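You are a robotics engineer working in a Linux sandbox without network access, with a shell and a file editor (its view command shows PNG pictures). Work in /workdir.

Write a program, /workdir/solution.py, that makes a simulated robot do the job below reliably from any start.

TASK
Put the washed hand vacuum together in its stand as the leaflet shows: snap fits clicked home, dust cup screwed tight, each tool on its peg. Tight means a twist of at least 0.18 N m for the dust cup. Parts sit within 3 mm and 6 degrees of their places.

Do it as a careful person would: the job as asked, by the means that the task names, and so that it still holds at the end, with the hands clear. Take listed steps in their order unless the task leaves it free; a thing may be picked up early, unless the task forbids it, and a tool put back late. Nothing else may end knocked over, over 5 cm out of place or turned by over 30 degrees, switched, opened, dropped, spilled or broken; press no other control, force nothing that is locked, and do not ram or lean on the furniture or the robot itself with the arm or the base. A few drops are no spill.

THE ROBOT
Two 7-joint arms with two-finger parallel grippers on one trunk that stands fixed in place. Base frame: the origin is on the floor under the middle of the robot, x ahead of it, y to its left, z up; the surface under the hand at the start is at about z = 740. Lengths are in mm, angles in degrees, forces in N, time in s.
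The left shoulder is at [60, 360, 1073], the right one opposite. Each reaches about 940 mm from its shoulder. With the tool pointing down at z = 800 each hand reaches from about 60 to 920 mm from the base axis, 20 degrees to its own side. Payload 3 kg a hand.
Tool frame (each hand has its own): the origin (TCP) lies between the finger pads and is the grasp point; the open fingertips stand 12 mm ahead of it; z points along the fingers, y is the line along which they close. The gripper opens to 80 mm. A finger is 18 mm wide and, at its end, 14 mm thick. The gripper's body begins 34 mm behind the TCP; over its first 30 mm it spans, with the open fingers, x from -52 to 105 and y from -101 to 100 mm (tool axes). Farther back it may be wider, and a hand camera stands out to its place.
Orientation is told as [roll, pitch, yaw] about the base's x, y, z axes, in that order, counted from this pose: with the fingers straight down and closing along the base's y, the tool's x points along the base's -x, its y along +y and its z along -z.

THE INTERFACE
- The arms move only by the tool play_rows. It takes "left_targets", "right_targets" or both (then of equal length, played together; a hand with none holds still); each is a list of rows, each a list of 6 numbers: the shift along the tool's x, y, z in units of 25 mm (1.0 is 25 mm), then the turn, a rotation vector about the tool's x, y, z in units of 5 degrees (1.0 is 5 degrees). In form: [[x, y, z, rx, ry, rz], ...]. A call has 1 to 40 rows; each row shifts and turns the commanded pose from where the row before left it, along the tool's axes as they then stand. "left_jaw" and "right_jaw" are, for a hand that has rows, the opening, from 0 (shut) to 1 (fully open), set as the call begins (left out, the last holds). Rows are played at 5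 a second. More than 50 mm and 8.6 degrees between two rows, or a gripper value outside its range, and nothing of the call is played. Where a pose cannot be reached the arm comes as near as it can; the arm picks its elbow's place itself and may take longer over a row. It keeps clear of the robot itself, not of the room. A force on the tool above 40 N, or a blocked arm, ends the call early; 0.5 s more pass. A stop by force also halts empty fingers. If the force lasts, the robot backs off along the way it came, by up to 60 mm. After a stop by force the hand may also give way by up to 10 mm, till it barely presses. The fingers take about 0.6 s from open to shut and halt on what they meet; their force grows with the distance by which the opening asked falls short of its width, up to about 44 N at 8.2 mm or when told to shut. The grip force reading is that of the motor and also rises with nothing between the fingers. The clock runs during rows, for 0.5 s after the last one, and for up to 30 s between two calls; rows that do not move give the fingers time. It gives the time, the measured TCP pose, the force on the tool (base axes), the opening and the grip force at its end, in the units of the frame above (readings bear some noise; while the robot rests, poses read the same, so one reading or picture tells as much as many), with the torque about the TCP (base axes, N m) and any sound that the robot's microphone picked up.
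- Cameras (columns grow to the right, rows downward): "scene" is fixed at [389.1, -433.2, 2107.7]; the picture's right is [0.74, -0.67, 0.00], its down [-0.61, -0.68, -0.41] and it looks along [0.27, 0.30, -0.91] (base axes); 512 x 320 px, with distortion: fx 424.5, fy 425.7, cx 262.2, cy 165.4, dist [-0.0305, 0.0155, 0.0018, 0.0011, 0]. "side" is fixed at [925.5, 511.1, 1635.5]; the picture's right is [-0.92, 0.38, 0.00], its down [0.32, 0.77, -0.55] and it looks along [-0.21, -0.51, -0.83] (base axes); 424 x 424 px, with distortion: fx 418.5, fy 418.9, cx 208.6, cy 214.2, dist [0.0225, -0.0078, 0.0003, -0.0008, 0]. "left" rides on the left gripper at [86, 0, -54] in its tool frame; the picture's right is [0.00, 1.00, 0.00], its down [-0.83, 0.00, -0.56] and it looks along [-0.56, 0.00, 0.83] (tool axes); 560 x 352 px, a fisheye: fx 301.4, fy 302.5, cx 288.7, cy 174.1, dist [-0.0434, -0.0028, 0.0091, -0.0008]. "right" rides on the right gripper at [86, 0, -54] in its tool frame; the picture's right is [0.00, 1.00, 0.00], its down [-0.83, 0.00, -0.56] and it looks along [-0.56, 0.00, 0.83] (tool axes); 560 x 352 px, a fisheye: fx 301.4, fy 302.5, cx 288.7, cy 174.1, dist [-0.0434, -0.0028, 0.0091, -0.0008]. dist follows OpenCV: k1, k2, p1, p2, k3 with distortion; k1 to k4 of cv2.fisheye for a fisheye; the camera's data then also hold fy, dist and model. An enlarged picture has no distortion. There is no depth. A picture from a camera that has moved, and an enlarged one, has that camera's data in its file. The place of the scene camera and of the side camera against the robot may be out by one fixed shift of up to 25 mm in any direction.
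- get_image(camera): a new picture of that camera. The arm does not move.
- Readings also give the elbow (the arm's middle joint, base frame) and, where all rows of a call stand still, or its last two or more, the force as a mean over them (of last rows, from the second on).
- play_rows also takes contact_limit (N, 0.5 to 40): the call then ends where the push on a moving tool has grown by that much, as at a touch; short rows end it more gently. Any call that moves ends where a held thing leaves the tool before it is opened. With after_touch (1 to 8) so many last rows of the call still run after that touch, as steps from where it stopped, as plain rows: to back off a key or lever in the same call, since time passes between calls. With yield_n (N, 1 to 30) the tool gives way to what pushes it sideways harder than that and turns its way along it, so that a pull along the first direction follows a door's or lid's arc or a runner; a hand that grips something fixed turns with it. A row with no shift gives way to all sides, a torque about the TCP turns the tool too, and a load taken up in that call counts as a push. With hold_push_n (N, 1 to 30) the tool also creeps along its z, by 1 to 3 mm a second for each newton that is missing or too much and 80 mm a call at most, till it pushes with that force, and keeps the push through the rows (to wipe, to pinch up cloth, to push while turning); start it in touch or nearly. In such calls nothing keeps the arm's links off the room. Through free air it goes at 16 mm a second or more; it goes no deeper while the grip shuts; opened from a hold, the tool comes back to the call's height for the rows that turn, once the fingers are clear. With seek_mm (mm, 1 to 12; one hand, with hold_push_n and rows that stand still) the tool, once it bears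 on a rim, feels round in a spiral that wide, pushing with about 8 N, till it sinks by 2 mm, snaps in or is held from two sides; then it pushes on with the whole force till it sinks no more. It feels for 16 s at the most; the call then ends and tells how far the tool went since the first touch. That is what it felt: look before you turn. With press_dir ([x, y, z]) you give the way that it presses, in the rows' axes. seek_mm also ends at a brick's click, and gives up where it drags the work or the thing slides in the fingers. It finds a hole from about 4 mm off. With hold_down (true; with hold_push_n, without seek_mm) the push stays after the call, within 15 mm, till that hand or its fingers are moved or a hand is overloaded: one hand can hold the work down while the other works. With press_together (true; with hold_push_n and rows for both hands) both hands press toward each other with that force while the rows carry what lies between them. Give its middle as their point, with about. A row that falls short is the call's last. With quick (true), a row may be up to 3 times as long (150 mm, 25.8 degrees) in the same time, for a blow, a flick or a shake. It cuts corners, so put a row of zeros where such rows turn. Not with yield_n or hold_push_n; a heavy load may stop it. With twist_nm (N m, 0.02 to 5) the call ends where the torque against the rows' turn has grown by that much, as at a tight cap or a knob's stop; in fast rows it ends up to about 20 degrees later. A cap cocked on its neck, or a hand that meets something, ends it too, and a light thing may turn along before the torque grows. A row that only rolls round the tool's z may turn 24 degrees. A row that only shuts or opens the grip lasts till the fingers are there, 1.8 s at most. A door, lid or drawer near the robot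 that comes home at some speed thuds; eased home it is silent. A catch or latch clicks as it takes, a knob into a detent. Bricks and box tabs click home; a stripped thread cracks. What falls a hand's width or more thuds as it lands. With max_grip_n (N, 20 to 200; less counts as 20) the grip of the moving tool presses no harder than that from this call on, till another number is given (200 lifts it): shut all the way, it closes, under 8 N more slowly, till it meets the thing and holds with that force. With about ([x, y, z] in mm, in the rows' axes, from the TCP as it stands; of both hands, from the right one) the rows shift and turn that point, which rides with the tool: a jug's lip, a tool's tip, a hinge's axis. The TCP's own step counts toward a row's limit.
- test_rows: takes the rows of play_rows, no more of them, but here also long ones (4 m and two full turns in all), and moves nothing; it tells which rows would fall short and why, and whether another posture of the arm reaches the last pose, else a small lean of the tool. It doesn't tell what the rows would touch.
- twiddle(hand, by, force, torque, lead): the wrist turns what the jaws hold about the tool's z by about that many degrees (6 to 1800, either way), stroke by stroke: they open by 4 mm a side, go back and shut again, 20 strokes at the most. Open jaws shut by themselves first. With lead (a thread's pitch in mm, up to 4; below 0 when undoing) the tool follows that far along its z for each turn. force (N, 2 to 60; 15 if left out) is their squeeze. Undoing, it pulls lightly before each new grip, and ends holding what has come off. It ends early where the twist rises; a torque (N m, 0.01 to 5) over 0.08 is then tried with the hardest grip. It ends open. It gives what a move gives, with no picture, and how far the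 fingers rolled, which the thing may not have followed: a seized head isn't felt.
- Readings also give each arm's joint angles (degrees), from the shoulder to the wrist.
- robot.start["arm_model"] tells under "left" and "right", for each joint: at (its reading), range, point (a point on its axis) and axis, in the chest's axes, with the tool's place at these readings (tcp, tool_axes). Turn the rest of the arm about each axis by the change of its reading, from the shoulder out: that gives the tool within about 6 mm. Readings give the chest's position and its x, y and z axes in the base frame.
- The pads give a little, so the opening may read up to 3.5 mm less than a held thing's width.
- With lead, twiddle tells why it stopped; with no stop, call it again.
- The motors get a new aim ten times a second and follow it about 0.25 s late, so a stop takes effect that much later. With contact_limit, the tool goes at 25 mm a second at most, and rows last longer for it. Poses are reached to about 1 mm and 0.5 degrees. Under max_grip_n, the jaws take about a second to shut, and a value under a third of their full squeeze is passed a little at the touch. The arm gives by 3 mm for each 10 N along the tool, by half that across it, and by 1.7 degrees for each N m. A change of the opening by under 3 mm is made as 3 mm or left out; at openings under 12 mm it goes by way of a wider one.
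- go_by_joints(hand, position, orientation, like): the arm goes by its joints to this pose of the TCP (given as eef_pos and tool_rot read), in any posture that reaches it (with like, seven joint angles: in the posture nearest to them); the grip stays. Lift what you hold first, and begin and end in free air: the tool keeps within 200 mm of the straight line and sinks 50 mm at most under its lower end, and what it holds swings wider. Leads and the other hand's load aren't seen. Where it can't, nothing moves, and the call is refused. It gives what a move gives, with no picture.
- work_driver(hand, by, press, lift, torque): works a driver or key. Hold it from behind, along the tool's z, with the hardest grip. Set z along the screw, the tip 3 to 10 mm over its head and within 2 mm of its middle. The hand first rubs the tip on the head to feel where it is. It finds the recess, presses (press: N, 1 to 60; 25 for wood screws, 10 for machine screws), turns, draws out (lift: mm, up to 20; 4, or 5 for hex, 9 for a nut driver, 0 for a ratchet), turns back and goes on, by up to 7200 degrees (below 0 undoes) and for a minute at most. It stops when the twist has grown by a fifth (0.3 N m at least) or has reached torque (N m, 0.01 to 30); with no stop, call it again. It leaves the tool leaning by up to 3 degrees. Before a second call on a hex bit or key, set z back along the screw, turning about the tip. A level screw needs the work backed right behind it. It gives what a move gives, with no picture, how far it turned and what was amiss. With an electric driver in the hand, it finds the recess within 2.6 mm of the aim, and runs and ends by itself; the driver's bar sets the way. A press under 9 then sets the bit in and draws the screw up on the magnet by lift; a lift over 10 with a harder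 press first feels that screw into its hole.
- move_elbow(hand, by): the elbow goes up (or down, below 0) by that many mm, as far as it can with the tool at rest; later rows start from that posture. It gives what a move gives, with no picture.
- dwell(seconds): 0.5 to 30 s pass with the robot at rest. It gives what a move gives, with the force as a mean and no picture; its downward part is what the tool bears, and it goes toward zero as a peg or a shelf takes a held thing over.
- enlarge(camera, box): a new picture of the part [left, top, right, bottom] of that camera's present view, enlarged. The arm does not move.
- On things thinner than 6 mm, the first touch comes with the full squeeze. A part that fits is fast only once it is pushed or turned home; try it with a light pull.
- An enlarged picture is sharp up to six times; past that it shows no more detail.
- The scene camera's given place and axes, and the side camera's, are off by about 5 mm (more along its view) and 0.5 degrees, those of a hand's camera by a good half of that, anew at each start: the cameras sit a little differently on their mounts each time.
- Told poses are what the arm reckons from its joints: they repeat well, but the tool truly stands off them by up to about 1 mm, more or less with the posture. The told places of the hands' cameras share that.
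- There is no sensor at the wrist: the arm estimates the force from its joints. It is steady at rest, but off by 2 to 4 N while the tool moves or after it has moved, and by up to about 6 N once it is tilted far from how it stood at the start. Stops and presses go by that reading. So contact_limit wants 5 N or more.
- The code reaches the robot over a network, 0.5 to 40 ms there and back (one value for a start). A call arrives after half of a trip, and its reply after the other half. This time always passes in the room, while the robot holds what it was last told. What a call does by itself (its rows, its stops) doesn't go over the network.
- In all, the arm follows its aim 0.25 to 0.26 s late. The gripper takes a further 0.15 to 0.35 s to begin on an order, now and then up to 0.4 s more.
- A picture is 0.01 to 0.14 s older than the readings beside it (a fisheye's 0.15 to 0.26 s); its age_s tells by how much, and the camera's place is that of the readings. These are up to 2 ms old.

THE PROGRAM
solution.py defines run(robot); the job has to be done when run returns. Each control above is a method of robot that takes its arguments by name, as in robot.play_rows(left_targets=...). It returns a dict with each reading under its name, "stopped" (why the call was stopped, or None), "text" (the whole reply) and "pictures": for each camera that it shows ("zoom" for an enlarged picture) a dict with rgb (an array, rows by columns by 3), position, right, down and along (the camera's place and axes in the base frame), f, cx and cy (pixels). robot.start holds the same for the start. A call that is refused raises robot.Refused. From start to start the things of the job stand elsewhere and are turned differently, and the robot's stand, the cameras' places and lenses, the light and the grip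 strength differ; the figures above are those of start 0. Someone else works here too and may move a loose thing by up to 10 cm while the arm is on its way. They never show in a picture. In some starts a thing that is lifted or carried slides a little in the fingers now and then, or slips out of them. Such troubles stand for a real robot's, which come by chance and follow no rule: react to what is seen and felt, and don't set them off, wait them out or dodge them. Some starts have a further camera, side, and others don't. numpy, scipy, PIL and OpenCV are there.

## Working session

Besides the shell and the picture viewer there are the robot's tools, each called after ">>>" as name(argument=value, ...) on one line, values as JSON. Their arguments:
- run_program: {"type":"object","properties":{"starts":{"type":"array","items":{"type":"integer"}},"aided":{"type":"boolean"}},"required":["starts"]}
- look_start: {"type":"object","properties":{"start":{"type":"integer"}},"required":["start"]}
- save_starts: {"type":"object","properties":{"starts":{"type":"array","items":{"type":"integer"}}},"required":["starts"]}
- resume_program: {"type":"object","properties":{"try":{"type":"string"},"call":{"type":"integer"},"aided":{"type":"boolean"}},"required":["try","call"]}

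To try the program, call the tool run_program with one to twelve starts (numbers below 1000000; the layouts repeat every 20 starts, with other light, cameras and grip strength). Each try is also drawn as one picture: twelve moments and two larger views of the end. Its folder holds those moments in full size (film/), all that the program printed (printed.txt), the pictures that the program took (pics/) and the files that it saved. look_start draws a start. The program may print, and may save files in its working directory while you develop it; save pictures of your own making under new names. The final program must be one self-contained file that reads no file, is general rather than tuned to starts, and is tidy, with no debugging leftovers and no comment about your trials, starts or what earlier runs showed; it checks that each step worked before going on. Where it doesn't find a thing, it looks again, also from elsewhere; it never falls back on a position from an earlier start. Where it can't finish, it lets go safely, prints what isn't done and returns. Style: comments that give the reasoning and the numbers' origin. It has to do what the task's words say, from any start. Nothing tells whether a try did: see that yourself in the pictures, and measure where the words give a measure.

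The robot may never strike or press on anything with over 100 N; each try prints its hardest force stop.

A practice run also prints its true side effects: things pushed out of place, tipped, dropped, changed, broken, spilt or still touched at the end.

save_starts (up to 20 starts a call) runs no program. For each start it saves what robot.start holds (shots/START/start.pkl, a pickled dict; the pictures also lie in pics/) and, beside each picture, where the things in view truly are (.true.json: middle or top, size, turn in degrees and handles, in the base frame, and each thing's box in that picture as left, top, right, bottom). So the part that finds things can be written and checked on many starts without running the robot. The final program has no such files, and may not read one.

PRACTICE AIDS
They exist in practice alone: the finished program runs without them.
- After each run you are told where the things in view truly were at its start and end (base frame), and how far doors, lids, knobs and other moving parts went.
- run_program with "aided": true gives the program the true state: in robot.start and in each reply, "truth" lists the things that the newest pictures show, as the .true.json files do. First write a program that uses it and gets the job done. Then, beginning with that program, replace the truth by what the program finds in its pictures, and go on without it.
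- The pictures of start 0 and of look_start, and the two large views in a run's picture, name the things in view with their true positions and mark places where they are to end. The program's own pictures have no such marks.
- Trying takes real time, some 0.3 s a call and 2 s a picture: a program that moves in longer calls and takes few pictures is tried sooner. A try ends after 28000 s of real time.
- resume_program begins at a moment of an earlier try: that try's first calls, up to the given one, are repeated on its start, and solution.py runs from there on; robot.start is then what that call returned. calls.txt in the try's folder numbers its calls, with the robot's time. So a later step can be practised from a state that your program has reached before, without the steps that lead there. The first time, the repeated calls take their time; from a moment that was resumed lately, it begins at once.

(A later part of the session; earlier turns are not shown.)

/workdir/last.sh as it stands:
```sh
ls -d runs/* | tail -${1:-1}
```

```bash
cd /workdir && cat src/60_bench* src/70_planner* ; cat dev/debug.py dev/resume.py
```

```text
# ======================================================================================
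# The map of the table
# ======================================================================================

class Bench:
    # A rating is the share of edges found times the match of colours. A thing's true pose rates 0.2
    # to 0.6; empty places rate under 0.15, and a wrong pose of the right thing up to 0.25.
    FOUND, SURE = 0.14, 0.3

    def __init__(self):
        self.things = {}        # by name: the stand, the trays, the ring's boss, and each part that isn't in a hand
        self.seated = []        # the parts that are in their places

    def others(self, thing):
        """What may hide a thing."""
        return [t for t in self.things.values() if t is not thing and t.name != "tray"
                and np.linalg.norm(t.centre - thing.centre) < t.shape.bound + thing.shape.bound + 120]

    def loose(self):
        return [name for name in PARTS if name in self.things and name not in self.seated]

    def missing(self):
        return [name for name in PARTS if name not in self.things]

    def supports(self):
        return [t for t in self.things.values() if t.name in FLOORS]

    def seat(self, name):
        """Where the part belongs: on its peg, or on the axis of what it goes onto."""
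        T = self.things["stand"].T @ shift(PEG_X.get(name, SOCKET_X), 0, PARTS[name].seat)
        if PARTS[name].onto != "stand":
            T[:2, 3] = self.things[PARTS[name].onto].centre[:2]
        return T

    def clearance(self, balls, skip=()):
        """For each set of balls (n, m, 4), the least room between it and anything on the map."""
        points, radius = balls[..., :3].reshape(-1, 3), balls[..., 3].ravel()
        gap = points[:, 2] - TABLE_Z
        low, high = points.min(0) - radius.max() - 20, points.max(0) + radius.max() + 20
        for name, thing in self.things.items():
            centre, bound = thing.centre, thing.shape.bound
            if name not in skip and np.all((centre + bound > low) & (centre - bound < high)):
                near = np.flatnonzero(points[:, 2] - radius < thing.skin[:, 2].max() + 20)
                near = near[np.linalg.norm(points[near] - centre, axis=1) - radius[near] < bound + 20]
                gap[near] = np.minimum(gap[near], thing.distance(points[near]))
        return (gap - radius).reshape(balls.shape[:2]).min(1)

    def rate(self, thing, views, reaches=(4, 2.5, 1.5), slack=None):
        """Fits a thing to plain views, and tells how well its edges and its colours are borne out."""
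        others = self.others(thing)
        edges, = fit([thing], views, [slack or resting_slack(thing, 3)], others, reaches)
        return edges * colour_match(thing, views, others) * min(1, 0.4 + 0.2 * len(views))

    def find_supports(self, views):
        """Puts the stand, the two trays and the leaflet on the map; tells whether the stand was found."""
        plans, found = [Plan(view, 12) for view in views], {}

        def search(name, keys, poses, **options):
            rated = [(self.rate(t, best_views(t, views, 6), (12, 7, 4, 2.5), (8, 8, 0.01, 0.01, 0.01, 4)), t)
                     for t in candidates(name, poses, plans, 2 + 2 * len(keys), **options)]
            for rating, thing in sorted(rated, key=lambda item: -item[0]):
                if keys and rating > self.FOUND and all(np.linalg.norm(thing.centre - t.centre) > 150 for t in found.values()):
                    found[keys.pop(0)] = thing

        search("stand", ["stand"], all_headings(SHAPES["stand"], [np.eye(4)], 12))
        if "stand" not in found:
            return False
        search("tray", ["first tray", "second tray"], all_headings(SHAPES["tray"], [np.eye(4)], 12))
        # The leaflet faces the robot from behind the stand.
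        middle = found["stand"].centre
        search("leaflet", ["leaflet"], [turn(Z, degrees) @ LEAFLET_LEAN for degrees in range(-120, -59, 5)],
               possible=lambda spots: (np.abs(spots[..., 0] - middle[0] - 175) < 70) & (np.abs(spots[..., 1] - middle[1]) < 160))
        if "stand" in self.things:      # what is in the stand goes with it
            for name in self.seated:
                self.things[name].T = found["stand"].T @ inverse(self.things["stand"].T) @ self.things[name].T
        self.things.update(found)
        return True

    def before_leaflet(self, spots):
        """The leaflet shows pictures of the parts, so nothing under or behind it counts."""
        if "leaflet" not in self.things:
            return np.ones(spots.shape[:-1], bool)
        across, up, _ = np.moveaxis(apply(inverse(self.things["leaflet"].T), spots), -1, 0)
        return (np.abs(across) > 215) | (up < -4)

    def forget_moved(self, views):
        """Takes off the map the loose parts that the views don't show for sure where it has them."""
        for name in self.loose():
            if self.rate(self.things[name], best_views(self.things[name], views)) < self.SURE:
                del self.things[name]

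    def find_parts(self, names, views):
        """Searches the views for these parts and puts those that it finds on the map."""
        plans, rated = [Plan(view, 4) for view in views], []
        for name in names:
            rests = SHAPES[name].rests()[:2 if name in EITHER_WAY_UP else None]
            for some in (rests[:1], rests[1:]):      # the slow search for fallen parts only if need be
                if not any(rating > self.SURE and thing.name == name for rating, thing in rated):
                    poses = all_headings(SHAPES[name], some, 4)
                    rated += [(self.rate(t, best_views(t, views)), t)
                              for t in candidates(name, poses, plans, 4, self.supports(), self.before_leaflet)]
        # The best ratings go first, and no two things can be in the same place.
        for rating, thing in sorted(rated, key=lambda item: -item[0]):
            taken = [t for t in self.things.values() if t.name in PARTS]
            if rating > self.FOUND and thing.name not in self.things and not any(
                    t.distance(thing.skin).min() < -3 or np.linalg.norm(t.centre - thing.centre) < 15 for t in taken):
                self.things[thing.name] = thing
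        ring = self.things.get("ring")
        if "ring" in names and ring and ring.foot > surface_under(ring.centre, self.supports()) + BOSS_SEAT / 2:
            self.things["boss"] = Thing("boss", raised(ring.T, -BOSS_SEAT))

    def calibrate(self, views, reaches):
        """Finds how the hand cameras truly sit, from things whose sizes and heights are known."""
        things = [t for t in self.things.values() if t.name != "boss" and t.axis[2] > 0.999]
        slack = [(3, 3, 0.01, 0.01, 0.01, 0.01 if t.shape.round else 2) for t in things]
        fit(things, views, slack, reaches=reaches, mounts=list(dict.fromkeys(view.mount for view in views)))

    def settle(self):
        """Pictures tell the height of a lying part to 2 mm only; what it rests on tells it better."""
        for thing in (self.things[name] for name in self.loose()):
            if abs(thing.axis[2]) < 0.99:
                points = apply(thing.T, thing.shape.edge_at)
                gap = min((points[:, 2] - surface_under(points, self.supports())).min(),
                          *(np.min(t.distance(points)) for t in self.supports()))
                if abs(gap) < 3:
                    thing.T = raised(thing.T, -gap)

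    def free_spots(self, thing):
        """Places where a part can be stood for a while: on the trays, and on the table before the stand."""
        stand = self.things["stand"].T
        before = -stand[:3, 1] * np.sign(stand[0, 1])
        spots = [stand[:3, 3] + 125 * before + along * stand[:3, 0] for along in (0, -70, 70)]
        spots += [apply(t.T, np.array([x, y, 0.0])) for t in self.supports() if t.name == "tray"
                  for x in (-60, 0, 60) for y in (-85, -30, 30, 85)]
        spots = np.array([(*spot[:2], surface_under(spot, self.supports())) for spot in spots])
        room = np.array([min(t.distance(spot + (0, 0, 14)) for name, t in self.things.items()
                             if name != thing.name and t.name != "tray") for spot in spots])
        # Room for a finger beside the part; the roomiest of the near places first.
        order = np.argsort(np.linalg.norm(spots - stand[:3, 3], axis=1) - 3 * np.minimum(room, 70))
        return [shift(spots[k]) for k in order if room[k] > thing.shape.radius + 22]


# ======================================================================================
# Planning grasps and paths
# ======================================================================================

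# T: the tool in the part's frame. width: of the part between the pads.
Grasp = namedtuple("Grasp", "cost T width")
# Where a hand takes or leaves a part: the part's pose, how far above it the hand arrives, and in what posture.
Station = namedtuple("Station", "cost part rise posture room")
Move = namedtuple("Move", "cost arm grasp source target")

EASY_POSTURE = np.array([0, 25, 0, 100, 0, 55, 0.0])        # elbow up, hand down over the table
# Starts for the search of postures: the forearm rolled either way, the hand rolled either way.
SEEDS = np.array([EASY_POSTURE + (0, 0, 0, 0, forearm, 0, hand) for forearm in (0, -115, 115) for hand in (-135, -30, 70)])
STROKE = 90             # degrees that the cup is turned with one grip; a longer stroke would magnify a miss of its axis
RING_DROP = 10.0        # the ring is let go this far up the neck, where the fingertips are still above the motor's body


def grasp_at(name, height, lean, closing=0):
    """Pinches the part at that height, the hand leaning from its axis; above zero, the camera is the upper side."""
    T = shift(0, 0, height) @ turn(Z, closing) @ turn(Y, lean) @ DOWN @ shift(0, 0, -PAD)
    x, y, z = apply(inverse(T), SHAPES[name].edge_at).T
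    return Grasp(0.5 * (abs(lean) / 45) ** 1.5, T, 2 * np.abs(y[(np.abs(x) < 9) & (z > -6.5) & (z < 12)]).max())


@functools.lru_cache(maxsize=None)
def grasps_for(name):
    """The grasps that suit a part, cheapest first: straight from above is best."""
    grasps = []
    for rank, pinch in enumerate(PARTS[name].pinches):
        height, *closing = np.atleast_1d(pinch)
        for lean in (0, -10, 10) if name == "ring" else range(-90, 91, 10):
            grasp = grasp_at(name, height, lean, *closing)
            palm = box_balls(BODY_BOXES[:1], 6, 4)
            if SHAPES[name].distance(apply(grasp.T, palm[:, :3])).min() > 4:
                grasps.append(grasp._replace(cost=grasp.cost + (2.0 if name == "ring" else 0.2) * rank))
    return sorted(grasps, key=lambda grasp: grasp.cost)


def posture_cost(chain, joints):
    """Postures near a joint's limit, or with the arm stretched, leave no room for corrections."""
    spare = np.minimum(joints - chain.low, chain.high - joints)
    return (np.sum(np.maximum(1 - spare / 25, 0) ** 2, 1) + np.maximum((60 - joints[:, 3]) / 22, 0) ** 2
            + 0.1 * np.sum(((joints - EASY_POSTURE) / 90) ** 2, 1))


def postures_for(chain, goals, seeds=SEEDS):
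    """The best posture for each goal, and its cost (infinite if out of reach)."""
    joints, reached = chain.solve(np.repeat(goals, len(seeds), 0), np.tile(seeds, (len(goals), 1)), 25, margin=8)
    cost = np.where(reached & (joints[:, 3] > 35), posture_cost(chain, joints), np.inf).reshape(len(goals), -1)
    return joints.reshape(len(goals), -1, 7)[np.arange(len(goals)), cost.argmin(1)], cost.min(1)


class Planner:
    RISES = np.array([0, 12, 28, 48, 72, 100, 130, 165, 200])       # heights at which the way down is checked

    def __init__(self, bench, arms):
        self.bench, self.arms = bench, arms

    def stations(self, name, parts, grasp, opening, least_rise=0, arms=None, steepest=95, skip=None):
        """Of these poses of a part, the best for each arm to come straight down on with this grasp.

        Gives a dict from arm to Station, without the arms that can't do it.
        """
        tools = parts @ grasp.T
        tilt = np.degrees(np.arccos(np.clip(-tools[:, 2, 2], -1, 1)))
        hand, skip = hand_balls(round(opening)), skip or (name,)
        balls = placed(hand, tools)
        fits = tilt <= steepest
        if fits.any():
            fits[fits] = self.bench.clearance(balls[fits], skip) > 0
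        if not fits.any():
            return {}
        parts, tools, tilt, balls = parts[fits], tools[fits], tilt[fits], balls[fits]
        room = np.array([self.bench.clearance(balls + (0, 0, rise, 0), skip) for rise in self.RISES])
        lowest = np.minimum((balls[..., 2] - balls[..., 3]).min(1), Thing(name, parts[0]).foot)
        # The hand arrives above all loose parts, and with room to spare for the swing of a move by the joints.
        free = (lowest + self.RISES[:, None] > OVERHEAD) & (self.RISES[:, None] >= least_rise) & (room > 12)
        level = free.argmax(0)
        room = np.where(free.any(0), np.minimum.accumulate(room)[level, np.arange(len(level))], -1)
        cost = 2 * np.maximum(1 - room / 8, 0) ** 2 + 0.3 * (tilt / 45) ** 2 + np.where(room > 0, 0, np.inf)
        hovers = tools.copy()
        hovers[:, 2, 3] += self.RISES[level]
        best = {}
        for arm in arms or self.arms:
            low, strain = postures_for(arm.chain, tools)
            high, reached = arm.chain.solve(hovers, low, margin=8)
            links = np.concatenate([arm.chain.link_balls(low), arm.chain.link_balls(high)], 1)
            good = reached & (np.abs(high - low).max(1) < 45) & (high[:, 3] > 35) & (self.bench.clearance(links) > 0)
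            total = np.where(good, cost + (strain + posture_cost(arm.chain, high)) / 2, np.inf)
            k = total.argmin()
            if total[k] < np.inf:
                best[arm] = Station(total[k], parts[k], self.RISES[level[k]], high[k], room[k])
        return best

    @staticmethod
    def alike(name, T, any_heading=False):
        """The poses of a part that can't be told from T (or, for a free place, any heading)."""
        degrees = np.arange(0, 360, 15 if SHAPES[name].round or any_heading else 180)
        if SHAPES[name].round and abs(T[2, 2]) < 0.7:       # a lying part can be taken from above only
            degrees = heading(T[2]) + np.add.outer((0, 180), (0, -4, 4, -8, 8, -14, 14, -22, 22)).ravel()
        poses = np.array([T @ turn(Z, d) for d in degrees])
        if name in EITHER_WAY_UP and T[2, 2] < 0.5:
            poses = np.concatenate([poses, poses @ about(turn(X, 180), SHAPES[name].middle)])
        return poses

    def move(self, name, source, target, to_seat, worst=np.inf):
        """The cheapest way for one hand to take the part at `source` and leave it at `target`, or None."""
        best = None
        sources, targets = self.alike(name, source), self.alike(name, target, not to_seat)
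        for grasp in grasps_for(name):
            if grasp.cost + 0.5 > min(worst, best.cost if best else np.inf):
                break
            takes = self.stations(name, sources, grasp, grasp.width + 10, 48, steepest=72)
            leaves = takes and self.stations(name, targets, grasp, grasp.width + 7,
                                             PARTS[name].travel + 22 if to_seat else 28, list(takes))
            for arm, leave in leaves.items():
                cost = grasp.cost + takes[arm].cost + leave.cost
                if cost < min(worst, best.cost if best else np.inf):
                    best = Move(cost, arm, grasp, takes[arm], leave)
        return best

    def release_pose(self, name):
        return raised(self.bench.seat(name), RING_DROP if name == "ring" else 0)

    def first_move(self, name):
        """What to do next to get the part to its seat: (the part to move, the move, whether it ends at the seat)."""
        things = self.bench.things
        part, seat = things[name], self.release_pose(name)
        direct = self.move(name, part.T, seat, True)
        # Standing the part somewhere else first is worth it only if the direct move is a poor one.
        limit = direct.cost - 2 if direct else np.inf
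        if limit > 2.5:
            for spot in self.bench.free_spots(part)[:4]:
                onward = self.move(name, spot, seat, True, limit - 1)
                there = onward and self.move(name, part.T, spot, False, limit - onward.cost)
                if there:
                    return name, there, False
        if direct:
            return name, direct, True
        # Perhaps a neighbour is in the way: the nearest that can be moved is set aside.
        for other in sorted(self.bench.loose(), key=lambda n: things[n].distance(part.skin).min()):
            if other not in (name, "ring") and things[other].distance(part.skin).min() < 70:
                for spot in [s for s in self.bench.free_spots(things[other]) if np.linalg.norm(s[:3, 3] - part.centre) > 130][:3]:
                    aside = self.move(other, things[other].T, spot, False)
                    if aside:
                        return other, aside, False
        raise Trouble(f"no hand can get at the {name}")

    def screwing(self):
        """Who holds the motor from the side and who turns the cup from above: (arm, grasp, station) for each."""
        hold, twist = grasp_at("motor", 14, 86), grasp_at("cup", 50, 0)
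        motors, cups = (self.alike(name, self.bench.things[name].T) for name in ("motor", "cup"))
        plans = []
        for holder, turner in itertools.permutations(self.arms):
            # The turner's stroke begins at one heading of the cup and ends some headings before it.
            tools = cups @ twist.T
            first, first_cost = postures_for(turner.chain, tools, SEEDS[:3])
            ends = np.roll(tools, STROKE // 15, 0)
            last, reached = turner.chain.solve(ends, first + STROKE * np.eye(7)[6] * (turner.chain.axis[6] @ turner.chain.tool[:3, 2]))
            strain = np.where(reached, first_cost + posture_cost(turner.chain, last), np.inf)
            k = strain.argmin()
            turning = strain[k] < np.inf and self.stations("cup", cups[k:k + 1], twist, twist.width + 8, 48, [turner]).get(turner)
            if not turning:
                continue
            swept = np.concatenate([*turner.chain.link_balls(np.array([first[k], last[k], turning.posture])),
                                    *placed(WRIST_BALLS, tools[k:k + 1])])
            for motor in motors:
                holding = self.stations("motor", motor[None], hold, hold.width + 12, 48, [holder], skip=("motor", "ring")).get(holder)
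                if holding:
                    low, _ = holder.chain.solve((motor @ hold.T)[None], holding.posture)
                    room = gaps(holder.chain.link_balls(low)[0], swept).min()
                    if room > 0:
                        plans.append((holding.cost + strain[k] / 2 + max(1 - room / 60, 0),
                                      (holder, hold, holding), (turner, twist, turning)))
        if not plans:
            raise Trouble("the two hands can't both get at the vacuum")
        return min(plans, key=lambda plan: plan[0])[1:]

    def path(self, arm, goal, posture):
        """Postures to pass on a free way to the goal: straight in the joints if that is clear, else round about."""
        start, balls = arm.joints, arm.balls()
        other = next(a for a in self.arms if a is not arm)
        beside = np.concatenate([other.chain.link_balls(other.joints[None])[0], placed(other.balls()[::12], other.T[None])[0]])

        def clear(a, b):
            joints = np.linspace(a, b, math.ceil(np.abs(b - a).max() / 2.5) + 2)
            tools = arm.chain.forward(joints)[0]
            hand, links = placed(balls, tools), arm.chain.link_balls(joints)
            both = np.concatenate([hand[:, ::12], links], 1)
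            room = np.min([self.bench.clearance(np.concatenate([hand, links], 1)), gaps(both, beside).min((1, 2)) - 10,
                           (hand[..., 2] - hand[..., 3]).min(1) - OVERHEAD + 15,
                           (hand[..., 0] - hand[..., 3]).min(1) - 230], 0)       # the trunk is behind that
            # The way may be no tighter than its two ends, and keeps 25 mm of room where it is far from both.
            far = [np.linalg.norm(tools[:, :3, 3] - T[:3, 3], axis=1) for T in (arm.T, goal)]
            wanted = np.minimum(25, np.minimum(*(np.minimum(end_room, 10) - 5 + mm / 8
                                                 for end_room, mm in zip(ends or (room[0], room[-1]), far))))
            return np.all(room > wanted), (room[0], room[-1])

        ends = None
        straight, ends = clear(start, posture)
        if straight:
            return [start, posture]
        ways = [[start, EASY_POSTURE + (0, -25, 0, 15, 0, 10, (start[6] + posture[6]) / 2), posture]]
        for height in (930, 980, 1030, 1080, 1130):
            ups, reached = arm.chain.solve(np.array([raised(T, max(height - T[2, 3], 0)) for T in (arm.T, goal)]),
                                           np.array([start, posture]))
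            if reached.all():
                ways += [[start, ups[0], posture], [start, ups[1], posture], [start, *ups, posture],
                         [start, ups[0], ways[0][1], ups[1], posture]]
        random = np.random.default_rng(0)
        ways += [[start, np.clip((start + posture) / 2 + random.normal((0, -15, 0, 0, 0, 0, 0), 25),
                                 arm.chain.low + 10, arm.chain.high - 10), posture] for _ in range(80)]
        for way in sorted(ways, key=lambda way: np.linalg.norm(np.diff(way, axis=0) * (2, 2, 2, 2, 1, 1, 0.5), axis=1).sum()):
            if all(clear(a, b)[0] for a, b in zip(way, way[1:])):
                return way
        raise Trouble(f"no free way for the {arm.side} arm")



# ---- debug ----
import time as _time, traceback as _tb, pickle as _pk
_NAMES={'battery pack':'battery','motor unit':'motor','sealing ring':'ring','pleated filter':'filter','foam sleeve':'foam','mesh strainer':'strainer','dust cup':'cup','nose cone':'cone','extension tube':'tube','crevice nozzle':'crevice','dusting brush':'brush','mattress nozzle':'mattress','vacuum stand':'stand'}
_truth={}; _n=[0,0]; _f=[None]; _job=[None]
def _log(*a):
    if _f[0] is None: _f[0]=open('log.txt','w')
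    print(*a,file=_f[0],flush=True)
def _r(v,d=1): return np.round(np.asarray(v,float),d).tolist()
_call=Link.call
def _dcall(self,control,**a):
    _n[0]+=1
    try: r=_call(self,control,**a)
    except Trouble as e: _log(_n[0],control,'REFUSED',e,a); raise
    for t in r.get('truth') or []: _truth[_NAMES.get(t['name'])]=t
    if 'left_eef_pos' in r:
        h=a.get('hand') or ('left' if 'left_targets' in a else 'right')
        extra=[l for l in r['text'].split('\n') if l.startswith('heard')]
        _log(_n[0],control[:4],h[0],'n%d'%len(a.get(h+'_targets',[])),r[h+'_eef_pos'],_r(r[h+'_tool_rot'],1),'F',r[h+'_wrist_force'],'Tz',r[h+'_torque'][2],'w',r[h+'_gripper_width'],r[h+'_grip_force'],(r['stopped'] or '')[:110],*extra, *([_r(np.array(r[h+'_joint angles'])-a['like'],0)] if 'like' in a and np.abs(np.array(r[h+'_joint angles'])-a['like']).max()>5 else []))
    return r
Link.call=_dcall
_refit=refit
def refit(thing,views,slack,others=(),axes=np.eye(3)):
    T0=thing.T; c0=thing.centre
    share=_refit(thing,views,slack,others,axes); _n[1]+=1
    t=_truth.get(thing.name)
    _log('   fit',_n[1],thing.name,'share %.2f'%share,'at',_r(thing.centre),'tilt %.1f'%angle(thing.axis,Z),'moved',_r(thing.centre-c0),'%.1f deg'%apart(T0,thing.T)[1],*(['| truth',_r(t['centre'],0),t['tilt'],'err',_r(thing.centre-t['centre'])] if t else []))
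    v=views[-1]; im=(255*(v.rgb[...,::-1]/255.)**.7).astype(np.uint8).copy()
    for u,w in v.pixels(apply(thing.T,thing.shape.edge_at[visible_edges(thing,v,others)]))[::2]: cv2.circle(im,(int(round(u*16)),int(round(w*16))),12,(0,255,0),-1,cv2.LINE_AA,4)
    cv2.putText(im,'%d %s %.2f'%(_n[1],thing.name,share),(5,20),0,.7,(0,255,255),2)
    cv2.imwrite('fit%03d.jpg'%_n[1],im)
    _pk.dump((thing.name,T0,thing.T,[(cv2.imencode('.png',v.rgb)[1],{k:x for k,x in v.picture.items() if k!='rgb'},v.mount.T,v.tool,v.opening) for v in views],slack,[(o.name,o.T) for o in others if o is not thing],axes,t),open('fit%03d.pkl'%_n[1],'wb'))
    return share
def _wrap(name):
    f=getattr(Job,name)
    def g(self,*a,**k):
        _job[0]=self
        _log('>>',name,*[x if isinstance(x,str) else x.side for x in a if isinstance(x,(str,Arm))],*['cost %.1f rise %d %d grasp %s'%(x.cost,x.source.rise,x.target.rise,_r(np.r_[x.grasp.T[:3,3],x.grasp.T[:3,2]],2)) for x in a if isinstance(x,Move)],'cpu %.0f'%_time.process_time())
        try: r=f(self,*a,**k)
        except Trouble as e: _log('!! TROUBLE in',name,e); raise
        if isinstance(r,(bool,np.bool_)): _log('<<',name,r)
        if name=='survey':
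            for n,t in self.bench.things.items(): _log('   map',n,_r(t.centre),round(angle(t.axis,Z)),*([_r(t.centre-_truth[n]['centre'])] if n in _truth else []))
        if name in('survey','install','screw_cup'):
            _pk.dump((_n[0],{k:(t.name,t.T) for k,t in self.bench.things.items()},self.bench.seated,[a.mount.T for a in self.arms],self.tight),open('state%04d.pkl'%_n[0],'wb'))
        return r
    setattr(Job,name,g)
for _m in 'survey take put_down insert press tamp sits_home install screw_cup recover'.split(): _wrap(_m)

import pickle as _pk2
def prep(robot,state=None):
    old=_pk2.load(open('/workdir/shots/9/start.pkl','rb'))
    st=dict(robot.start)
    for k in ('arm_model','chest axes','chest position'): st.setdefault(k,old[k])
    st['pictures']={h:robot.get_image(camera=h)['pictures'][h] for h in('left','right')}
    robot.start=st
    job=Job(robot)
    if state:
        n,things,seated,mounts,tight=_pk2.load(open('/workdir/runs/'+state,'rb'))
        job.bench.things={k:Thing(*v) for k,v in things.items()}; job.bench.seated=list(seated); job.tight=tight
        for a,m in zip(job.arms,mounts): a.mount.T=m
    return job
```

>>> run_program(starts=[9], aided=true)

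```text
start 9: the program ran to its end; ended at 577 s after 311 calls; force stops 0; side effects: none; picture: runs/029_start9/film.png
truly, at the start (base frame, mm): battery pack middle [753.0, 224.0, 780.0], turned -95.0 degrees; sealing ring middle [660.0, 132.0, 760.0], turned -95.0 degrees; foam sleeve middle [580.0, 255.0, 764.0], turned 1.0 degrees; mesh strainer middle [741.0, 94.0, 768.0], turned -128.0 degrees; extension tube middle [630.0, -443.0, 796.0], turned -173.0 degrees; crevice nozzle middle [605.0, -345.0, 788.0], turned -176.0 degrees; dusting brush middle [576.0, -460.0, 772.0], turned 41.0 degrees; mattress nozzle middle [679.0, -407.0, 775.0], turned -30.0 degrees; motor unit middle [669.0, 232.0, 787.0], turned -95.0 degrees; pleated filter middle [740.0, 171.0, 758.0], turned -101.0 degrees; dust cup middle [746.0, -368.0, 782.0], turned -87.0 degrees; nose cone middle [767.0, -435.0, 765.0], turned -81.0 degrees; vacuum parts tray middle [664.0, 182.0, 751.0], turned -95.0 degrees; nozzle tray middle [664.0, -423.0, 745.0], turned -87.0 degrees; vacuum stand middle [678.0, -130.0, 763.0], turned -90.0 degrees
truly, at the end (base frame, mm): battery pack middle [678.0, -35.0, 794.0], turned -95.0 degrees; sealing ring middle [678.0, -34.0, 876.0], turned -95.0 degrees; foam sleeve middle [678.0, -35.0, 906.0], turned -15.0 degrees; mesh strainer middle [678.0, -35.0, 911.0], turned -128.0 degrees; extension tube middle [630.0, -443.0, 796.0], turned -173.0 degrees; crevice nozzle middle [605.0, -345.0, 788.0], turned -176.0 degrees; dusting brush middle [576.0, -460.0, 772.0], turned 41.0 degrees; mattress nozzle middle [679.0, -407.0, 775.0], turned -30.0 degrees; motor unit middle [678.0, -35.0, 859.0], turned -110.0 degrees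; pleated filter middle [678.0, -35.0, 908.0], turned 64.0 degrees; dust cup middle [678.0, -35.0, 914.0], turned -71.0 degrees; nose cone middle [767.0, -435.0, 765.0], turned -81.0 degrees; vacuum stand middle [678.0, -130.0, 763.0], turned -90.0 degrees; vacuum leaflet middle [939.0, -117.0, 873.0], turned -90.0 degrees; vacuum parts tray middle [664.0, 182.0, 751.0], turned -95.0 degrees; nozzle tray middle [664.0, -423.0, 745.0], turned -87.0 degrees
the right arm falls short of its goal
no free way for the left arm
no free way for the left arm
no free way for the left arm
no free way for the left arm
no free way for the left arm
Not done: the cone isn't in its place; the mattress isn't in its place; the brush isn't in its place; the crevice isn't in its place; the tube isn't in its place; the cup isn't screwed tight
```

```bash
cd /workdir && grep -v '^[0-9]* go_b' $(./last.sh)/log.txt | awk '/>> install foam/{p=1} p' | cut -c1-200
```

```text
>> install foam cpu 33
>> take foam cost 0.1 rise 130 72 grasp [0.0, 0.0, 36.0, 0.0, 0.0, -1.0] cpu 33
167 play l n4 [680.0, -27.3, 960.4] [-157.7, 89.8, -83.0] F [-3.3, -2.8, 2.2] Tz 0.32 w 42.7 0.0 
171 play l n3 [580.4, 254.5, 911.9] [0.1, 0.0, -15.0] F [-1.1, 0.3, 0.6] Tz 0.08 w 42.7 0.1 
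   fit 36 foam share 0.85 at [580.7, 254.8, 764.3] tilt 0.0 moved [0.6, 0.4, 0.1] 0.0 deg | truth [580.0, 255.0, 764.0] 0 err [0.7, -0.2, 0.3]
173 play l n8 [580.3, 254.6, 813.7] [0.1, 0.0, -15.0] F [-1.0, -0.8, 1.2] Tz 0.12 w 42.7 0.1 
   fit 37 foam share 0.91 at [580.3, 254.9, 764.3] tilt 0.0 moved [-0.4, 0.1, 0.1] 0.0 deg | truth [580.0, 255.0, 764.0] 0 err [0.3, -0.1, 0.3]
   fit 38 foam share 0.85 at [580.6, 254.9, 764.3] tilt 0.0 moved [0.2, -0.1, -0.0] 0.0 deg | truth [580.0, 255.0, 764.0] 0 err [0.6, -0.1, 0.3]
175 play l n10 [580.8, 255.1, 781.8] [0.1, 0.0, -15.0] F [-0.3, -0.2, 2.4] Tz 0.03 w 42.7 0.1 
176 play l n4 [580.8, 255.1, 781.9] [0.1, 0.0, -15.0] F [-0.2, -0.2, 2.4] Tz 0.04 w 31.1 1.2 
177 play l n10 [580.8, 255.1, 795.7] [0.1, 0.0, -15.0] F [0.7, -0.8, 0.2] Tz 0.04 w 31.4 1.4 
178 play l n9 [580.3, 254.8, 911.1] [0.1, 0.0, -15.0] F [-1.5, 0.2, 1.9] Tz 0.04 w 31.4 1.8 
   fit 39 foam share 0.91 at [580.0, 254.8, 893.8] tilt 0.1 moved [-0.3, -0.0, 0.7] 0.1 deg | truth [580.0, 255.0, 893.0] 0 err [0.0, -0.2, 0.8]
<< take True
>> insert left cpu 34
182 play l n3 [678.5, -33.1, 995.8] [0.2, -0.2, -30.0] F [0.0, 1.1, 1.3] Tz -0.06 w 31.4 1.7 
   fit 40 foam share 0.90 at [678.2, -33.1, 978.7] tilt 0.4 moved [-0.1, -0.0, 0.2] 0.1 deg | truth [678.0, -33.0, 978.0] 0 err [0.2, -0.1, 0.7]
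   fit 41 filter share 0.67 at [678.0, -34.2, 908.9] tilt 0.0 moved [-0.6, -0.9, -0.0] 0.0 deg | truth [678.0, -34.0, 908.0] 0 err [-0.0, -0.2, 0.9]
184 play l n4 [678.3, -34.5, 995.9] [-0.3, 0.0, -30.0] F [-0.3, 1.4, 1.3] Tz -0.05 w 31.4 1.9 
185 play l n5 [678.3, -34.4, 969.3] [-0.2, 0.0, -30.0] F [0.4, -0.5, 2.5] Tz -0.04 w 31.4 1.5 
   fit 42 foam share 0.90 at [677.8, -34.6, 952.3] tilt 0.3 moved [-0.0, -0.2, 0.1] 0.1 deg | truth [678.0, -35.0, 952.0] 0 err [-0.2, 0.4, 0.3]
   fit 43 filter share 0.67 at [677.8, -34.4, 908.9] tilt 0.0 moved [-0.1, -0.2, 0.0] 0.0 deg | truth [678.0, -34.0, 908.0] 0 err [-0.2, -0.4, 0.9]
187 play l n4 [678.4, -34.5, 966.3] [-0.2, 0.0, -30.0] F [-0.3, -0.8, 2.4] Tz -0.08 w 31.4 1.3 
188 play l n32 [678.1, -34.5, 923.8] [-0.2, 0.0, -30.0] F [0.5, 0.1, 2.8] Tz 0.17 w 31.5 2.5 
>> press left cpu 34
189 play l n4 [678.1, -34.5, 923.8] [-0.2, 0.0, -30.0] F [0.6, 0.0, 3.1] Tz 0.17 w 31.5 2.9 
190 play l n4 [677.8, -34.2, 923.2] [-0.2, 0.0, -30.0] F [0.7, 0.3, 0.9] Tz 0.15 w 39.5 0.0 
191 play l n7 [678.2, -33.8, 995.3] [-0.2, 0.0, -30.0] F [-0.4, -0.5, 0.2] Tz 0.08 w 39.5 0.0 
>> sits_home left foam cpu 34
   fit 44 foam share 0.88 at [677.7, -34.3, 906.5] tilt 0.1 moved [-0.1, 0.0, -0.3] 0.1 deg | truth [678.0, -35.0, 906.0] 0 err [-0.3, 0.7, 0.5]
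<< sits_home True
>> install strainer cpu 35
>> take strainer cost 0.2 rise 130 72 grasp [0.0, 0.0, 40.0, 0.0, 0.0, -1.0] cpu 35
193 play l n4 [678.2, -33.8, 995.2] [-0.2, 0.0, -30.0] F [-0.3, -0.6, 0.1] Tz 0.08 w 48.5 0.1 
195 play l n3 [740.6, 92.3, 915.8] [-0.1, -0.1, -30.0] F [0.2, 0.9, 0.5] Tz 0.02 w 48.5 0.1 
   fit 45 strainer share 0.77 at [740.5, 93.7, 768.7] tilt 0.1 moved [-0.4, 0.9, 0.1] 0.0 deg | truth [741.0, 94.0, 768.0] 0 err [-0.5, -0.3, 0.7]
197 play l n8 [740.4, 93.7, 817.9] [-0.1, -0.1, -30.0] F [-0.4, -0.1, 0.7] Tz -0.08 w 48.5 0.1 
   fit 46 strainer share 0.75 at [740.2, 93.6, 769.1] tilt 0.1 moved [-0.4, -0.1, 0.5] 0.0 deg | truth [741.0, 94.0, 768.0] 0 err [-0.8, -0.4, 1.1]
   fit 47 strainer share 0.78 at [740.2, 93.8, 769.3] tilt 0.1 moved [0.0, 0.1, 0.1] 0.0 deg | truth [741.0, 94.0, 768.0] 0 err [-0.8, -0.2, 1.3]
199 play l n10 [740.0, 94.2, 786.0] [-0.1, -0.1, -30.0] F [-1.1, -0.4, 1.5] Tz 0.19 w 48.5 0.1 
200 play l n4 [740.0, 94.1, 785.9] [-0.1, -0.1, -30.0] F [-1.1, -0.3, 1.8] Tz 0.19 w 38.4 30.6 
201 play l n10 [739.9, 94.1, 799.9] [-0.1, -0.1, -30.0] F [-0.3, -0.8, 1.5] Tz 0.04 w 38.4 29.4 
202 play l n9 [739.8, 94.0, 915.9] [-0.1, -0.1, -30.0] F [-0.2, -0.7, 0.6] Tz -0.06 w 38.4 30.0 
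   fit 48 strainer share 0.89 at [739.7, 94.0, 899.3] tilt 0.1 moved [-0.2, 0.1, 0.9] 0.1 deg | truth [741.0, 94.0, 898.0] 0 err [-1.3, 0.0, 1.3]
<< take True
>> insert left cpu 35
205 play l n3 [678.1, -34.3, 999.6] [-0.1, -0.1, -30.0] F [0.2, 0.3, 1.1] Tz 0.25 w 38.4 29.6 
   fit 49 strainer share 0.87 at [677.4, -34.1, 983.2] tilt 0.0 moved [-0.6, 0.2, 0.3] 0.0 deg | truth [678.0, -35.0, 982.0] 0 err [-0.6, 0.9, 1.2]
   fit 50 foam share 0.89 at [677.4, -34.5, 906.9] tilt 0.0 moved [-0.3, -0.1, -0.0] 0.0 deg | truth [678.0, -35.0, 906.0] 0 err [-0.6, 0.5, 0.9]
207 play l n4 [678.4, -34.9, 999.4] [-0.1, -0.1, -30.0] F [-0.3, 0.7, 1.1] Tz 0.27 w 38.4 30.3 
208 play l n5 [678.2, -35.1, 973.4] [-0.1, -0.1, -30.0] F [-0.3, -0.8, 1.1] Tz 0.12 w 38.4 30.4 
   fit 51 strainer share 0.91 at [677.8, -35.1, 957.2] tilt 0.0 moved [0.3, -0.2, 0.1] 0.0 deg | truth [679.0, -36.0, 956.0] 0 err [-1.2, 0.9, 1.2]
   fit 52 foam share 0.89 at [677.6, -34.5, 906.9] tilt 0.0 moved [0.2, -0.0, 0.0] 0.0 deg | truth [678.0, -35.0, 906.0] 0 err [-0.4, 0.5, 0.9]
210 play l n4 [677.6, -34.2, 970.4] [-0.1, -0.1, -30.0] F [-0.9, -1.6, 1.1] Tz 0.17 w 38.4 29.7 
211 play l n32 [677.8, -34.7, 928.0] [-0.1, -0.1, -30.0] F [-1.4, -0.9, 4.2] Tz 0.18 w 38.4 29.6 
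>> press left cpu 36
212 play l n4 [677.8, -34.7, 928.0] [-0.1, -0.1, -30.0] F [-1.5, -1.0, 4.2] Tz 0.17 w 38.4 30.4 
213 play l n4 [677.7, -34.7, 927.6] [-0.1, -0.1, -30.0] F [-1.5, -0.5, 1.2] Tz 0.17 w 45.4 0.1 
214 play l n7 [678.1, -34.8, 999.6] [-0.1, -0.1, -30.0] F [-0.4, 0.6, 1.4] Tz 0.01 w 45.4 0.0 
>> sits_home left strainer cpu 36
   fit 53 strainer share 0.84 at [677.5, -34.6, 912.0] tilt 0.2 moved [-0.1, -0.1, 0.6] 0.2 deg | truth [678.0, -35.0, 911.0] 0 err [-0.5, 0.4, 1.0]
<< sits_home True
>> install cup cpu 36
>> take cup cost 0.0 rise 130 100 grasp [0.0, 0.0, 56.0, 0.0, 0.0, -1.0] cpu 36
219 play l n3 [419.6, 419.9, 1059.7] [0.1, -0.1, -0.2] F [-0.2, 0.3, 1.7] Tz 0.09 w 45.4 0.1 
220 play r n4 [419.9, -420.2, 1060.2] [0.1, 0.1, 0.1] F [0.1, -0.2, -0.7] Tz -0.01 w 59.0 0.1 
224 play r n3 [745.5, -369.1, 932.4] [-0.1, 0.0, 0.0] F [-0.6, -0.2, -0.2] Tz 0.03 w 59.0 0.0 
   fit 54 cup share 0.71 at [745.7, -368.1, 782.2] tilt 0.1 moved [-0.4, 0.5, 0.1] 0.0 deg | truth [746.0, -368.0, 782.0] 0 err [-0.3, -0.1, 0.2]
226 play r n8 [746.2, -368.2, 834.5] [-0.1, 0.0, 0.0] F [0.3, -0.9, -0.9] Tz -0.08 w 59.0 0.2 
   fit 55 cup share 0.75 at [746.3, -367.5, 782.2] tilt 0.1 moved [0.6, 0.6, 0.1] 0.0 deg | truth [746.0, -368.0, 782.0] 0 err [0.3, 0.5, 0.2]
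   fit 56 cup share 0.62 at [745.7, -367.8, 782.4] tilt 0.1 moved [-0.5, -0.3, 0.2] 0.0 deg | truth [746.0, -368.0, 782.0] 0 err [-0.3, 0.2, 0.4]
228 play r n10 [746.1, -368.1, 802.5] [-0.1, 0.1, 0.0] F [-0.3, 0.1, -0.9] Tz -0.08 w 59.0 0.0 
229 play r n4 [746.2, -368.1, 802.6] [-0.1, 0.0, 0.0] F [-0.3, 0.0, -0.9] Tz -0.08 w 49.0 30.3 
230 play r n10 [745.9, -368.5, 816.1] [-0.1, 0.0, 0.0] F [0.4, -1.6, -1.3] Tz -0.14 w 49.0 29.9 
231 play r n9 [745.5, -368.4, 932.3] [-0.1, 0.1, 0.0] F [-1.2, -1.0, -0.2] Tz -0.12 w 49.0 30.2 
   fit 57 cup share 0.79 at [744.7, -368.3, 912.0] tilt 0.2 moved [-0.8, 0.2, -0.3] 0.1 deg | truth [745.0, -368.0, 912.0] 0 err [-0.3, -0.3, -0.0]
<< take True
>> insert right cpu 37
234 play r n3 [678.6, -34.4, 1039.0] [0.1, 0.0, 14.6] F [-0.1, -0.4, -0.2] Tz -0.01 w 49.0 29.6 
   fit 58 cup share 0.75 at [677.9, -34.2, 1018.7] tilt 0.4 moved [0.1, 0.2, 0.0] 0.2 deg | truth [678.0, -34.0, 1018.0] 0 err [-0.1, -0.2, 0.7]
   fit 59 motor share 0.66 at [677.6, -34.6, 859.9] tilt 0.0 moved [-0.2, -0.0, 0.1] 0.0 deg | truth [678.0, -34.0, 859.0] 0 err [-0.4, -0.6, 0.9]
236 play r n4 [678.6, -34.4, 1039.0] [0.1, 0.0, 14.6] F [0.3, -0.5, 0.0] Tz -0.01 w 49.0 29.8 
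237 play r n6 [678.2, -34.0, 996.7] [-0.4, -0.1, 14.6] F [0.7, -1.5, 0.4] Tz -0.06 w 49.0 29.9 
   fit 60 cup share 0.75 at [677.7, -34.2, 976.5] tilt 0.1 moved [0.2, -0.2, 0.1] 0.1 deg | truth [678.0, -34.0, 976.0] 0 err [-0.3, -0.2, 0.5]
   fit 61 motor share 0.70 at [677.7, -34.7, 860.0] tilt 0.0 moved [0.0, -0.1, 0.1] 0.0 deg | truth [678.0, -34.0, 859.0] 0 err [-0.3, -0.7, 1.0]
239 play r n4 [678.3, -34.1, 993.2] [-0.4, -0.1, 14.6] F [1.1, -0.6, -0.1] Tz -0.12 w 49.0 30.3 
240 play r n40 [677.9, -34.7, 938.8] [-0.4, -0.1, 14.6] F [-0.4, -1.5, 2.7] Tz -0.06 w 49.0 29.7 
>> press right cpu 37
241 play r n4 [677.8, -34.6, 938.8] [-0.4, -0.1, 14.6] F [-0.4, -1.6, 2.7] Tz -0.07 w 49.0 30.1 
242 play r n4 [677.8, -34.8, 937.8] [-0.4, -0.1, 14.6] F [-1.2, -0.4, -0.2] Tz -0.02 w 55.9 0.0 
243 play r n8 [678.3, -34.6, 1037.8] [-0.4, -0.1, 14.6] F [-0.9, -0.9, -2.4] Tz -0.03 w 55.9 0.0 
>> sits_home right cup cpu 37
   fit 62 cup share 0.69 at [677.6, -35.2, 918.7] tilt 0.2 moved [-0.1, -0.5, -0.3] 0.2 deg | truth [678.0, -35.0, 918.0] 0 err [-0.4, -0.2, 0.7]
<< sits_home True
>> screw_cup cpu 38
248 play r n3 [420.0, -420.2, 1060.0] [-0.1, -0.1, 0.1] F [-0.8, -1.2, -1.3] Tz -0.07 w 55.9 0.1 
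249 play l n4 [419.9, 420.0, 1059.6] [0.1, -0.1, -0.2] F [-1.0, 0.5, 1.3] Tz 0.03 w 60.4 0.0 
253 play l n3 [672.4, -37.5, 998.3] [3.5, 86.1, -146.5] F [-4.0, -2.7, -0.6] Tz -0.16 w 60.4 0.1 
254 play l n11 [672.3, -37.7, 856.8] [3.5, 86.1, -146.6] F [-3.7, -1.8, 2.2] Tz -0.08 w 60.4 0.0 
   fit 63 motor share 0.89 at [676.8, -35.1, 859.9] tilt 0.2 moved [-0.8, -0.5, -0.1] 0.2 deg | truth [678.0, -35.0, 859.0] 0 err [-1.2, -0.1, 0.9]
256 play l n5 [671.1, -38.4, 832.3] [3.4, 86.1, -146.6] F [-2.9, -3.6, 1.0] Tz -0.09 w 60.4 0.1 
   fit 64 motor share 0.91 at [676.9, -35.0, 859.9] tilt 0.2 moved [0.1, 0.1, -0.0] 0.0 deg | truth [678.0, -35.0, 859.0] 0 err [-1.1, -0.0, 0.9]
   fit 65 motor share 0.90 at [676.9, -35.0, 859.9] tilt 0.2 moved [-0.0, -0.0, -0.0] 0.0 deg | truth [678.0, -35.0, 859.0] 0 err [-1.1, -0.0, 0.9]
258 play l n4 [671.1, -38.4, 832.4] [3.5, 86.1, -146.6] F [-3.0, -3.6, 0.9] Tz -0.1 w 60.4 0.0 
259 play l n4 [671.2, -38.5, 832.4] [3.3, 86.1, -146.8] F [-2.8, -3.5, 1.1] Tz -0.1 w 48.2 17.7 
260 play r n4 [420.1, -420.0, 1060.1] [-0.1, -0.1, 0.1] F [-1.3, 1.1, -0.9] Tz -0.11 w 55.9 0.1 
264 play r n3 [677.6, -35.2, 987.6] [0.1, 0.2, 74.8] F [-0.9, -1.0, -0.1] Tz -0.01 w 55.9 0.0 
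   fit 66 cup share 0.70 at [677.4, -35.5, 919.0] tilt 0.1 moved [-0.2, -0.3, -0.0] 0.1 deg | truth [678.0, -34.0, 918.0] 0 err [-0.6, -1.5, 1.0]
266 play r n4 [677.3, -36.2, 971.2] [0.1, 0.2, 74.7] F [-0.9, 1.0, 0.2] Tz 0.03 w 55.9 0.1 
   fit 67 cup share 0.70 at [677.6, -35.5, 918.9] tilt 0.1 moved [0.2, -0.1, -0.0] 0.0 deg | truth [678.0, -35.0, 918.0] 0 err [-0.4, -0.5, 0.9]
   fit 68 cup share 0.70 at [677.5, -35.5, 918.9] tilt 0.1 moved [-0.1, 0.1, -0.0] 0.1 deg | truth [678.0, -35.0, 918.0] 0 err [-0.5, -0.5, 0.9]
268 play r n10 [677.4, -35.0, 939.2] [0.1, 0.2, 74.7] F [0.5, -0.2, -0.1] Tz -0.05 w 55.9 0.0 
269 play r n4 [677.5, -35.4, 939.0] [0.3, -0.1, 74.8] F [0.3, 0.2, -0.1] Tz -0.1 w 49.0 29.8 
270 play r n4 [677.7, -35.2, 938.9] [0.3, -0.1, 74.8] F [-0.6, -0.3, 5.0] Tz -0.1 w 49.0 30.3 
271 play r n19 [677.5, -35.2, 938.3] [0.3, -0.3, 29.7] F [0.1, 0.4, 3.5] Tz 0.11 w 49.0 30.1 
272 play r n19 [677.3, -34.9, 937.8] [0.3, -0.2, -15.2] F [2.2, -0.5, 2.7] Tz 0.02 w 49.0 30.2 
273 play r n4 [677.5, -35.0, 938.2] [0.2, -0.1, -15.1] F [1.6, 0.1, -2.1] Tz -0.01 w 49.0 29.9 
274 play r n4 [677.1, -35.2, 938.9] [0.2, -0.1, -15.1] F [-1.2, -1.1, -1.7] Tz -0.15 w 56.9 0.1 
275 play r n15 [677.2, -35.7, 940.2] [0.0, 0.0, 74.5] F [0.2, 0.3, -1.8] Tz -0.1 w 56.9 0.0 
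276 play r n4 [677.4, -35.7, 940.3] [0.0, 0.0, 74.5] F [0.5, 0.1, -2.1] Tz -0.11 w 48.4 29.9 
277 play r n4 [677.5, -35.6, 940.3] [0.0, 0.0, 74.5] F [-0.7, -0.2, 3.1] Tz -0.11 w 48.4 30.3 
278 play r n19 [677.4, -35.2, 939.8] [0.1, 0.0, 30.0] F [-1.5, -2.4, 4.6] Tz -0.02 w 48.4 29.6 
279 play r n4 [677.4, -35.2, 939.8] [0.1, 0.0, 30.0] F [-1.4, -2.2, 4.5] Tz -0.01 w 48.4 29.7 
280 play r n19 [677.1, -34.9, 939.3] [0.2, 0.0, -15.3] F [-1.4, 1.0, 2.0] Tz 0.02 w 48.4 30.0 
281 play r n4 [677.1, -35.1, 939.3] [0.2, 0.0, -15.3] F [-1.0, 0.9, -1.8] Tz 0.01 w 48.4 29.8 
282 play r n4 [677.2, -35.2, 940.3] [0.2, 0.0, -15.3] F [-0.4, -0.1, -1.6] Tz 0.0 w 57.4 0.1 
283 play r n15 [677.6, -35.5, 940.8] [0.3, -0.2, 74.9] F [0.0, -0.4, 0.1] Tz -0.02 w 57.4 0.0 
284 play r n4 [677.7, -35.5, 940.8] [0.3, -0.2, 74.9] F [0.2, -0.7, 0.0] Tz 0.01 w 48.4 30.0 
285 play r n4 [677.8, -35.5, 940.8] [0.3, -0.2, 74.9] F [-0.6, -1.0, 3.4] Tz 0.0 w 48.4 30.3 
286 play r n19 [677.5, -35.1, 940.3] [0.3, -0.2, 29.7] F [-0.8, 0.2, 3.0] Tz -0.02 w 48.4 30.2 
287 play r n19 [677.2, -34.7, 939.7] [0.3, 0.1, -15.2] F [-0.3, 0.7, 3.3] Tz 0.0 w 48.4 29.9 
288 play r n4 [677.3, -35.7, 940.3] [0.4, 0.2, -15.1] F [-1.7, 1.7, -0.7] Tz 0.06 w 48.4 29.8 
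289 play r n4 [676.8, -36.0, 941.1] [0.1, -0.2, -15.1] F [-1.1, -0.1, 0.8] Tz 0.04 w 57.4 0.1 
290 play r n15 [677.0, -35.6, 942.7] [-0.1, -0.1, 74.6] F [-0.8, 0.0, 0.3] Tz 0.0 w 57.4 0.0 
291 play r n4 [677.3, -35.7, 942.8] [-0.1, -0.1, 74.6] F [-0.7, -0.1, 0.6] Tz -0.07 w 48.2 29.6 
292 play r n4 [677.5, -35.5, 942.8] [-0.1, 0.0, 74.6] F [-0.8, -0.2, 5.5] Tz -0.06 w 48.2 30.3 
293 play r n19 [677.0, -35.2, 942.3] [-0.1, -0.3, 30.0] F [0.9, -0.3, 4.1] Tz -0.09 w 48.2 29.9 
294 play r n19 [676.8, -35.1, 941.6] [0.2, -0.1, -14.9] F [-0.3, 0.5, 3.9] Tz 0.0 w 48.2 29.8 
295 play r n4 [677.2, -35.5, 941.9] [0.2, 0.2, -14.9] F [-1.1, 1.2, -0.7] Tz -0.03 w 48.2 29.8 
296 play r n4 [677.3, -35.6, 943.0] [0.2, 0.2, -14.9] F [-1.0, -0.9, 0.0] Tz 0.06 w 57.2 0.1 
297 play r n15 [677.4, -35.6, 943.3] [0.1, 0.2, 74.7] F [-2.1, 0.0, -0.1] Tz -0.1 w 57.2 0.0 
!! TROUBLE in screw_cup the right arm falls short of its goal
>> recover cpu 40
298 play r n4 [677.4, -35.6, 943.3] [0.1, 0.2, 75.2] F [-1.7, 0.5, -0.3] Tz -0.05 w 67.2 0.1 
299 play r n5 [677.3, -35.6, 971.8] [0.0, 0.2, 75.2] F [-0.6, -1.0, -1.5] Tz -0.09 w 67.2 0.1 
300 play l n4 [671.3, -38.2, 832.4] [1.7, 86.0, -148.4] F [-2.5, -3.4, -0.6] Tz 0.12 w 58.2 0.2 
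301 play l n12 [668.7, -39.8, 980.7] [11.0, 86.7, -138.9] F [-3.8, -4.6, -1.1] Tz -0.03 w 58.2 0.0 stopped in row 9 (left hand): the force on the tool changed by as much as was asked (hand on the othe
>> survey cpu 40
!! TROUBLE in survey no free way for the left arm
>> recover cpu 41
302 play r n4 [679.3, -34.3, 982.0] [0.9, -0.2, 74.7] F [2.2, -0.8, 1.6] Tz -0.14 w 76.7 0.0 
303 play l n4 [667.3, -39.8, 978.6] [9.8, 86.6, -140.0] F [-5.6, -3.4, -1.1] Tz -0.13 w 68.2 0.0 
>> survey cpu 41
!! TROUBLE in survey no free way for the left arm
>> recover cpu 43
304 play r n4 [678.9, -34.4, 982.3] [0.8, -0.6, 74.6] F [3.5, 0.1, 2.2] Tz -0.06 w 79.1 0.0 
305 play l n4 [666.8, -40.7, 978.5] [12.9, 86.7, -136.8] F [-7.7, -3.1, -1.1] Tz -0.08 w 78.2 0.0 
>> survey cpu 43
!! TROUBLE in survey no free way for the left arm
>> recover cpu 45
306 play r n4 [678.9, -34.5, 982.2] [0.8, -0.6, 74.6] F [3.2, 0.0, 1.9] Tz -0.06 w 79.1 0.1 
307 play l n4 [666.8, -40.7, 978.5] [12.9, 86.7, -136.8] F [-7.8, -3.3, -0.8] Tz -0.08 w 78.2 0.2 
>> survey cpu 45
!! TROUBLE in survey no free way for the left arm
>> recover cpu 46
308 play r n4 [678.9, -34.5, 982.2] [0.8, -0.6, 74.6] F [3.3, 0.0, 1.8] Tz -0.06 w 79.1 0.1 
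309 play l n4 [666.8, -40.7, 978.5] [12.9, 86.7, -136.8] F [-7.4, -3.3, -0.9] Tz -0.06 w 78.2 0.0 
>> survey cpu 46
!! TROUBLE in survey no free way for the left arm
>> recover cpu 48
310 play r n4 [678.8, -34.5, 982.2] [0.8, -0.6, 74.6] F [3.3, 0.1, 1.8] Tz -0.06 w 79.1 0.1 
311 play l n4 [666.8, -40.7, 978.5] [12.9, 86.7, -136.8] F [-7.5, -3.1, -1.0] Tz -0.07 w 78.2 0.1 
```

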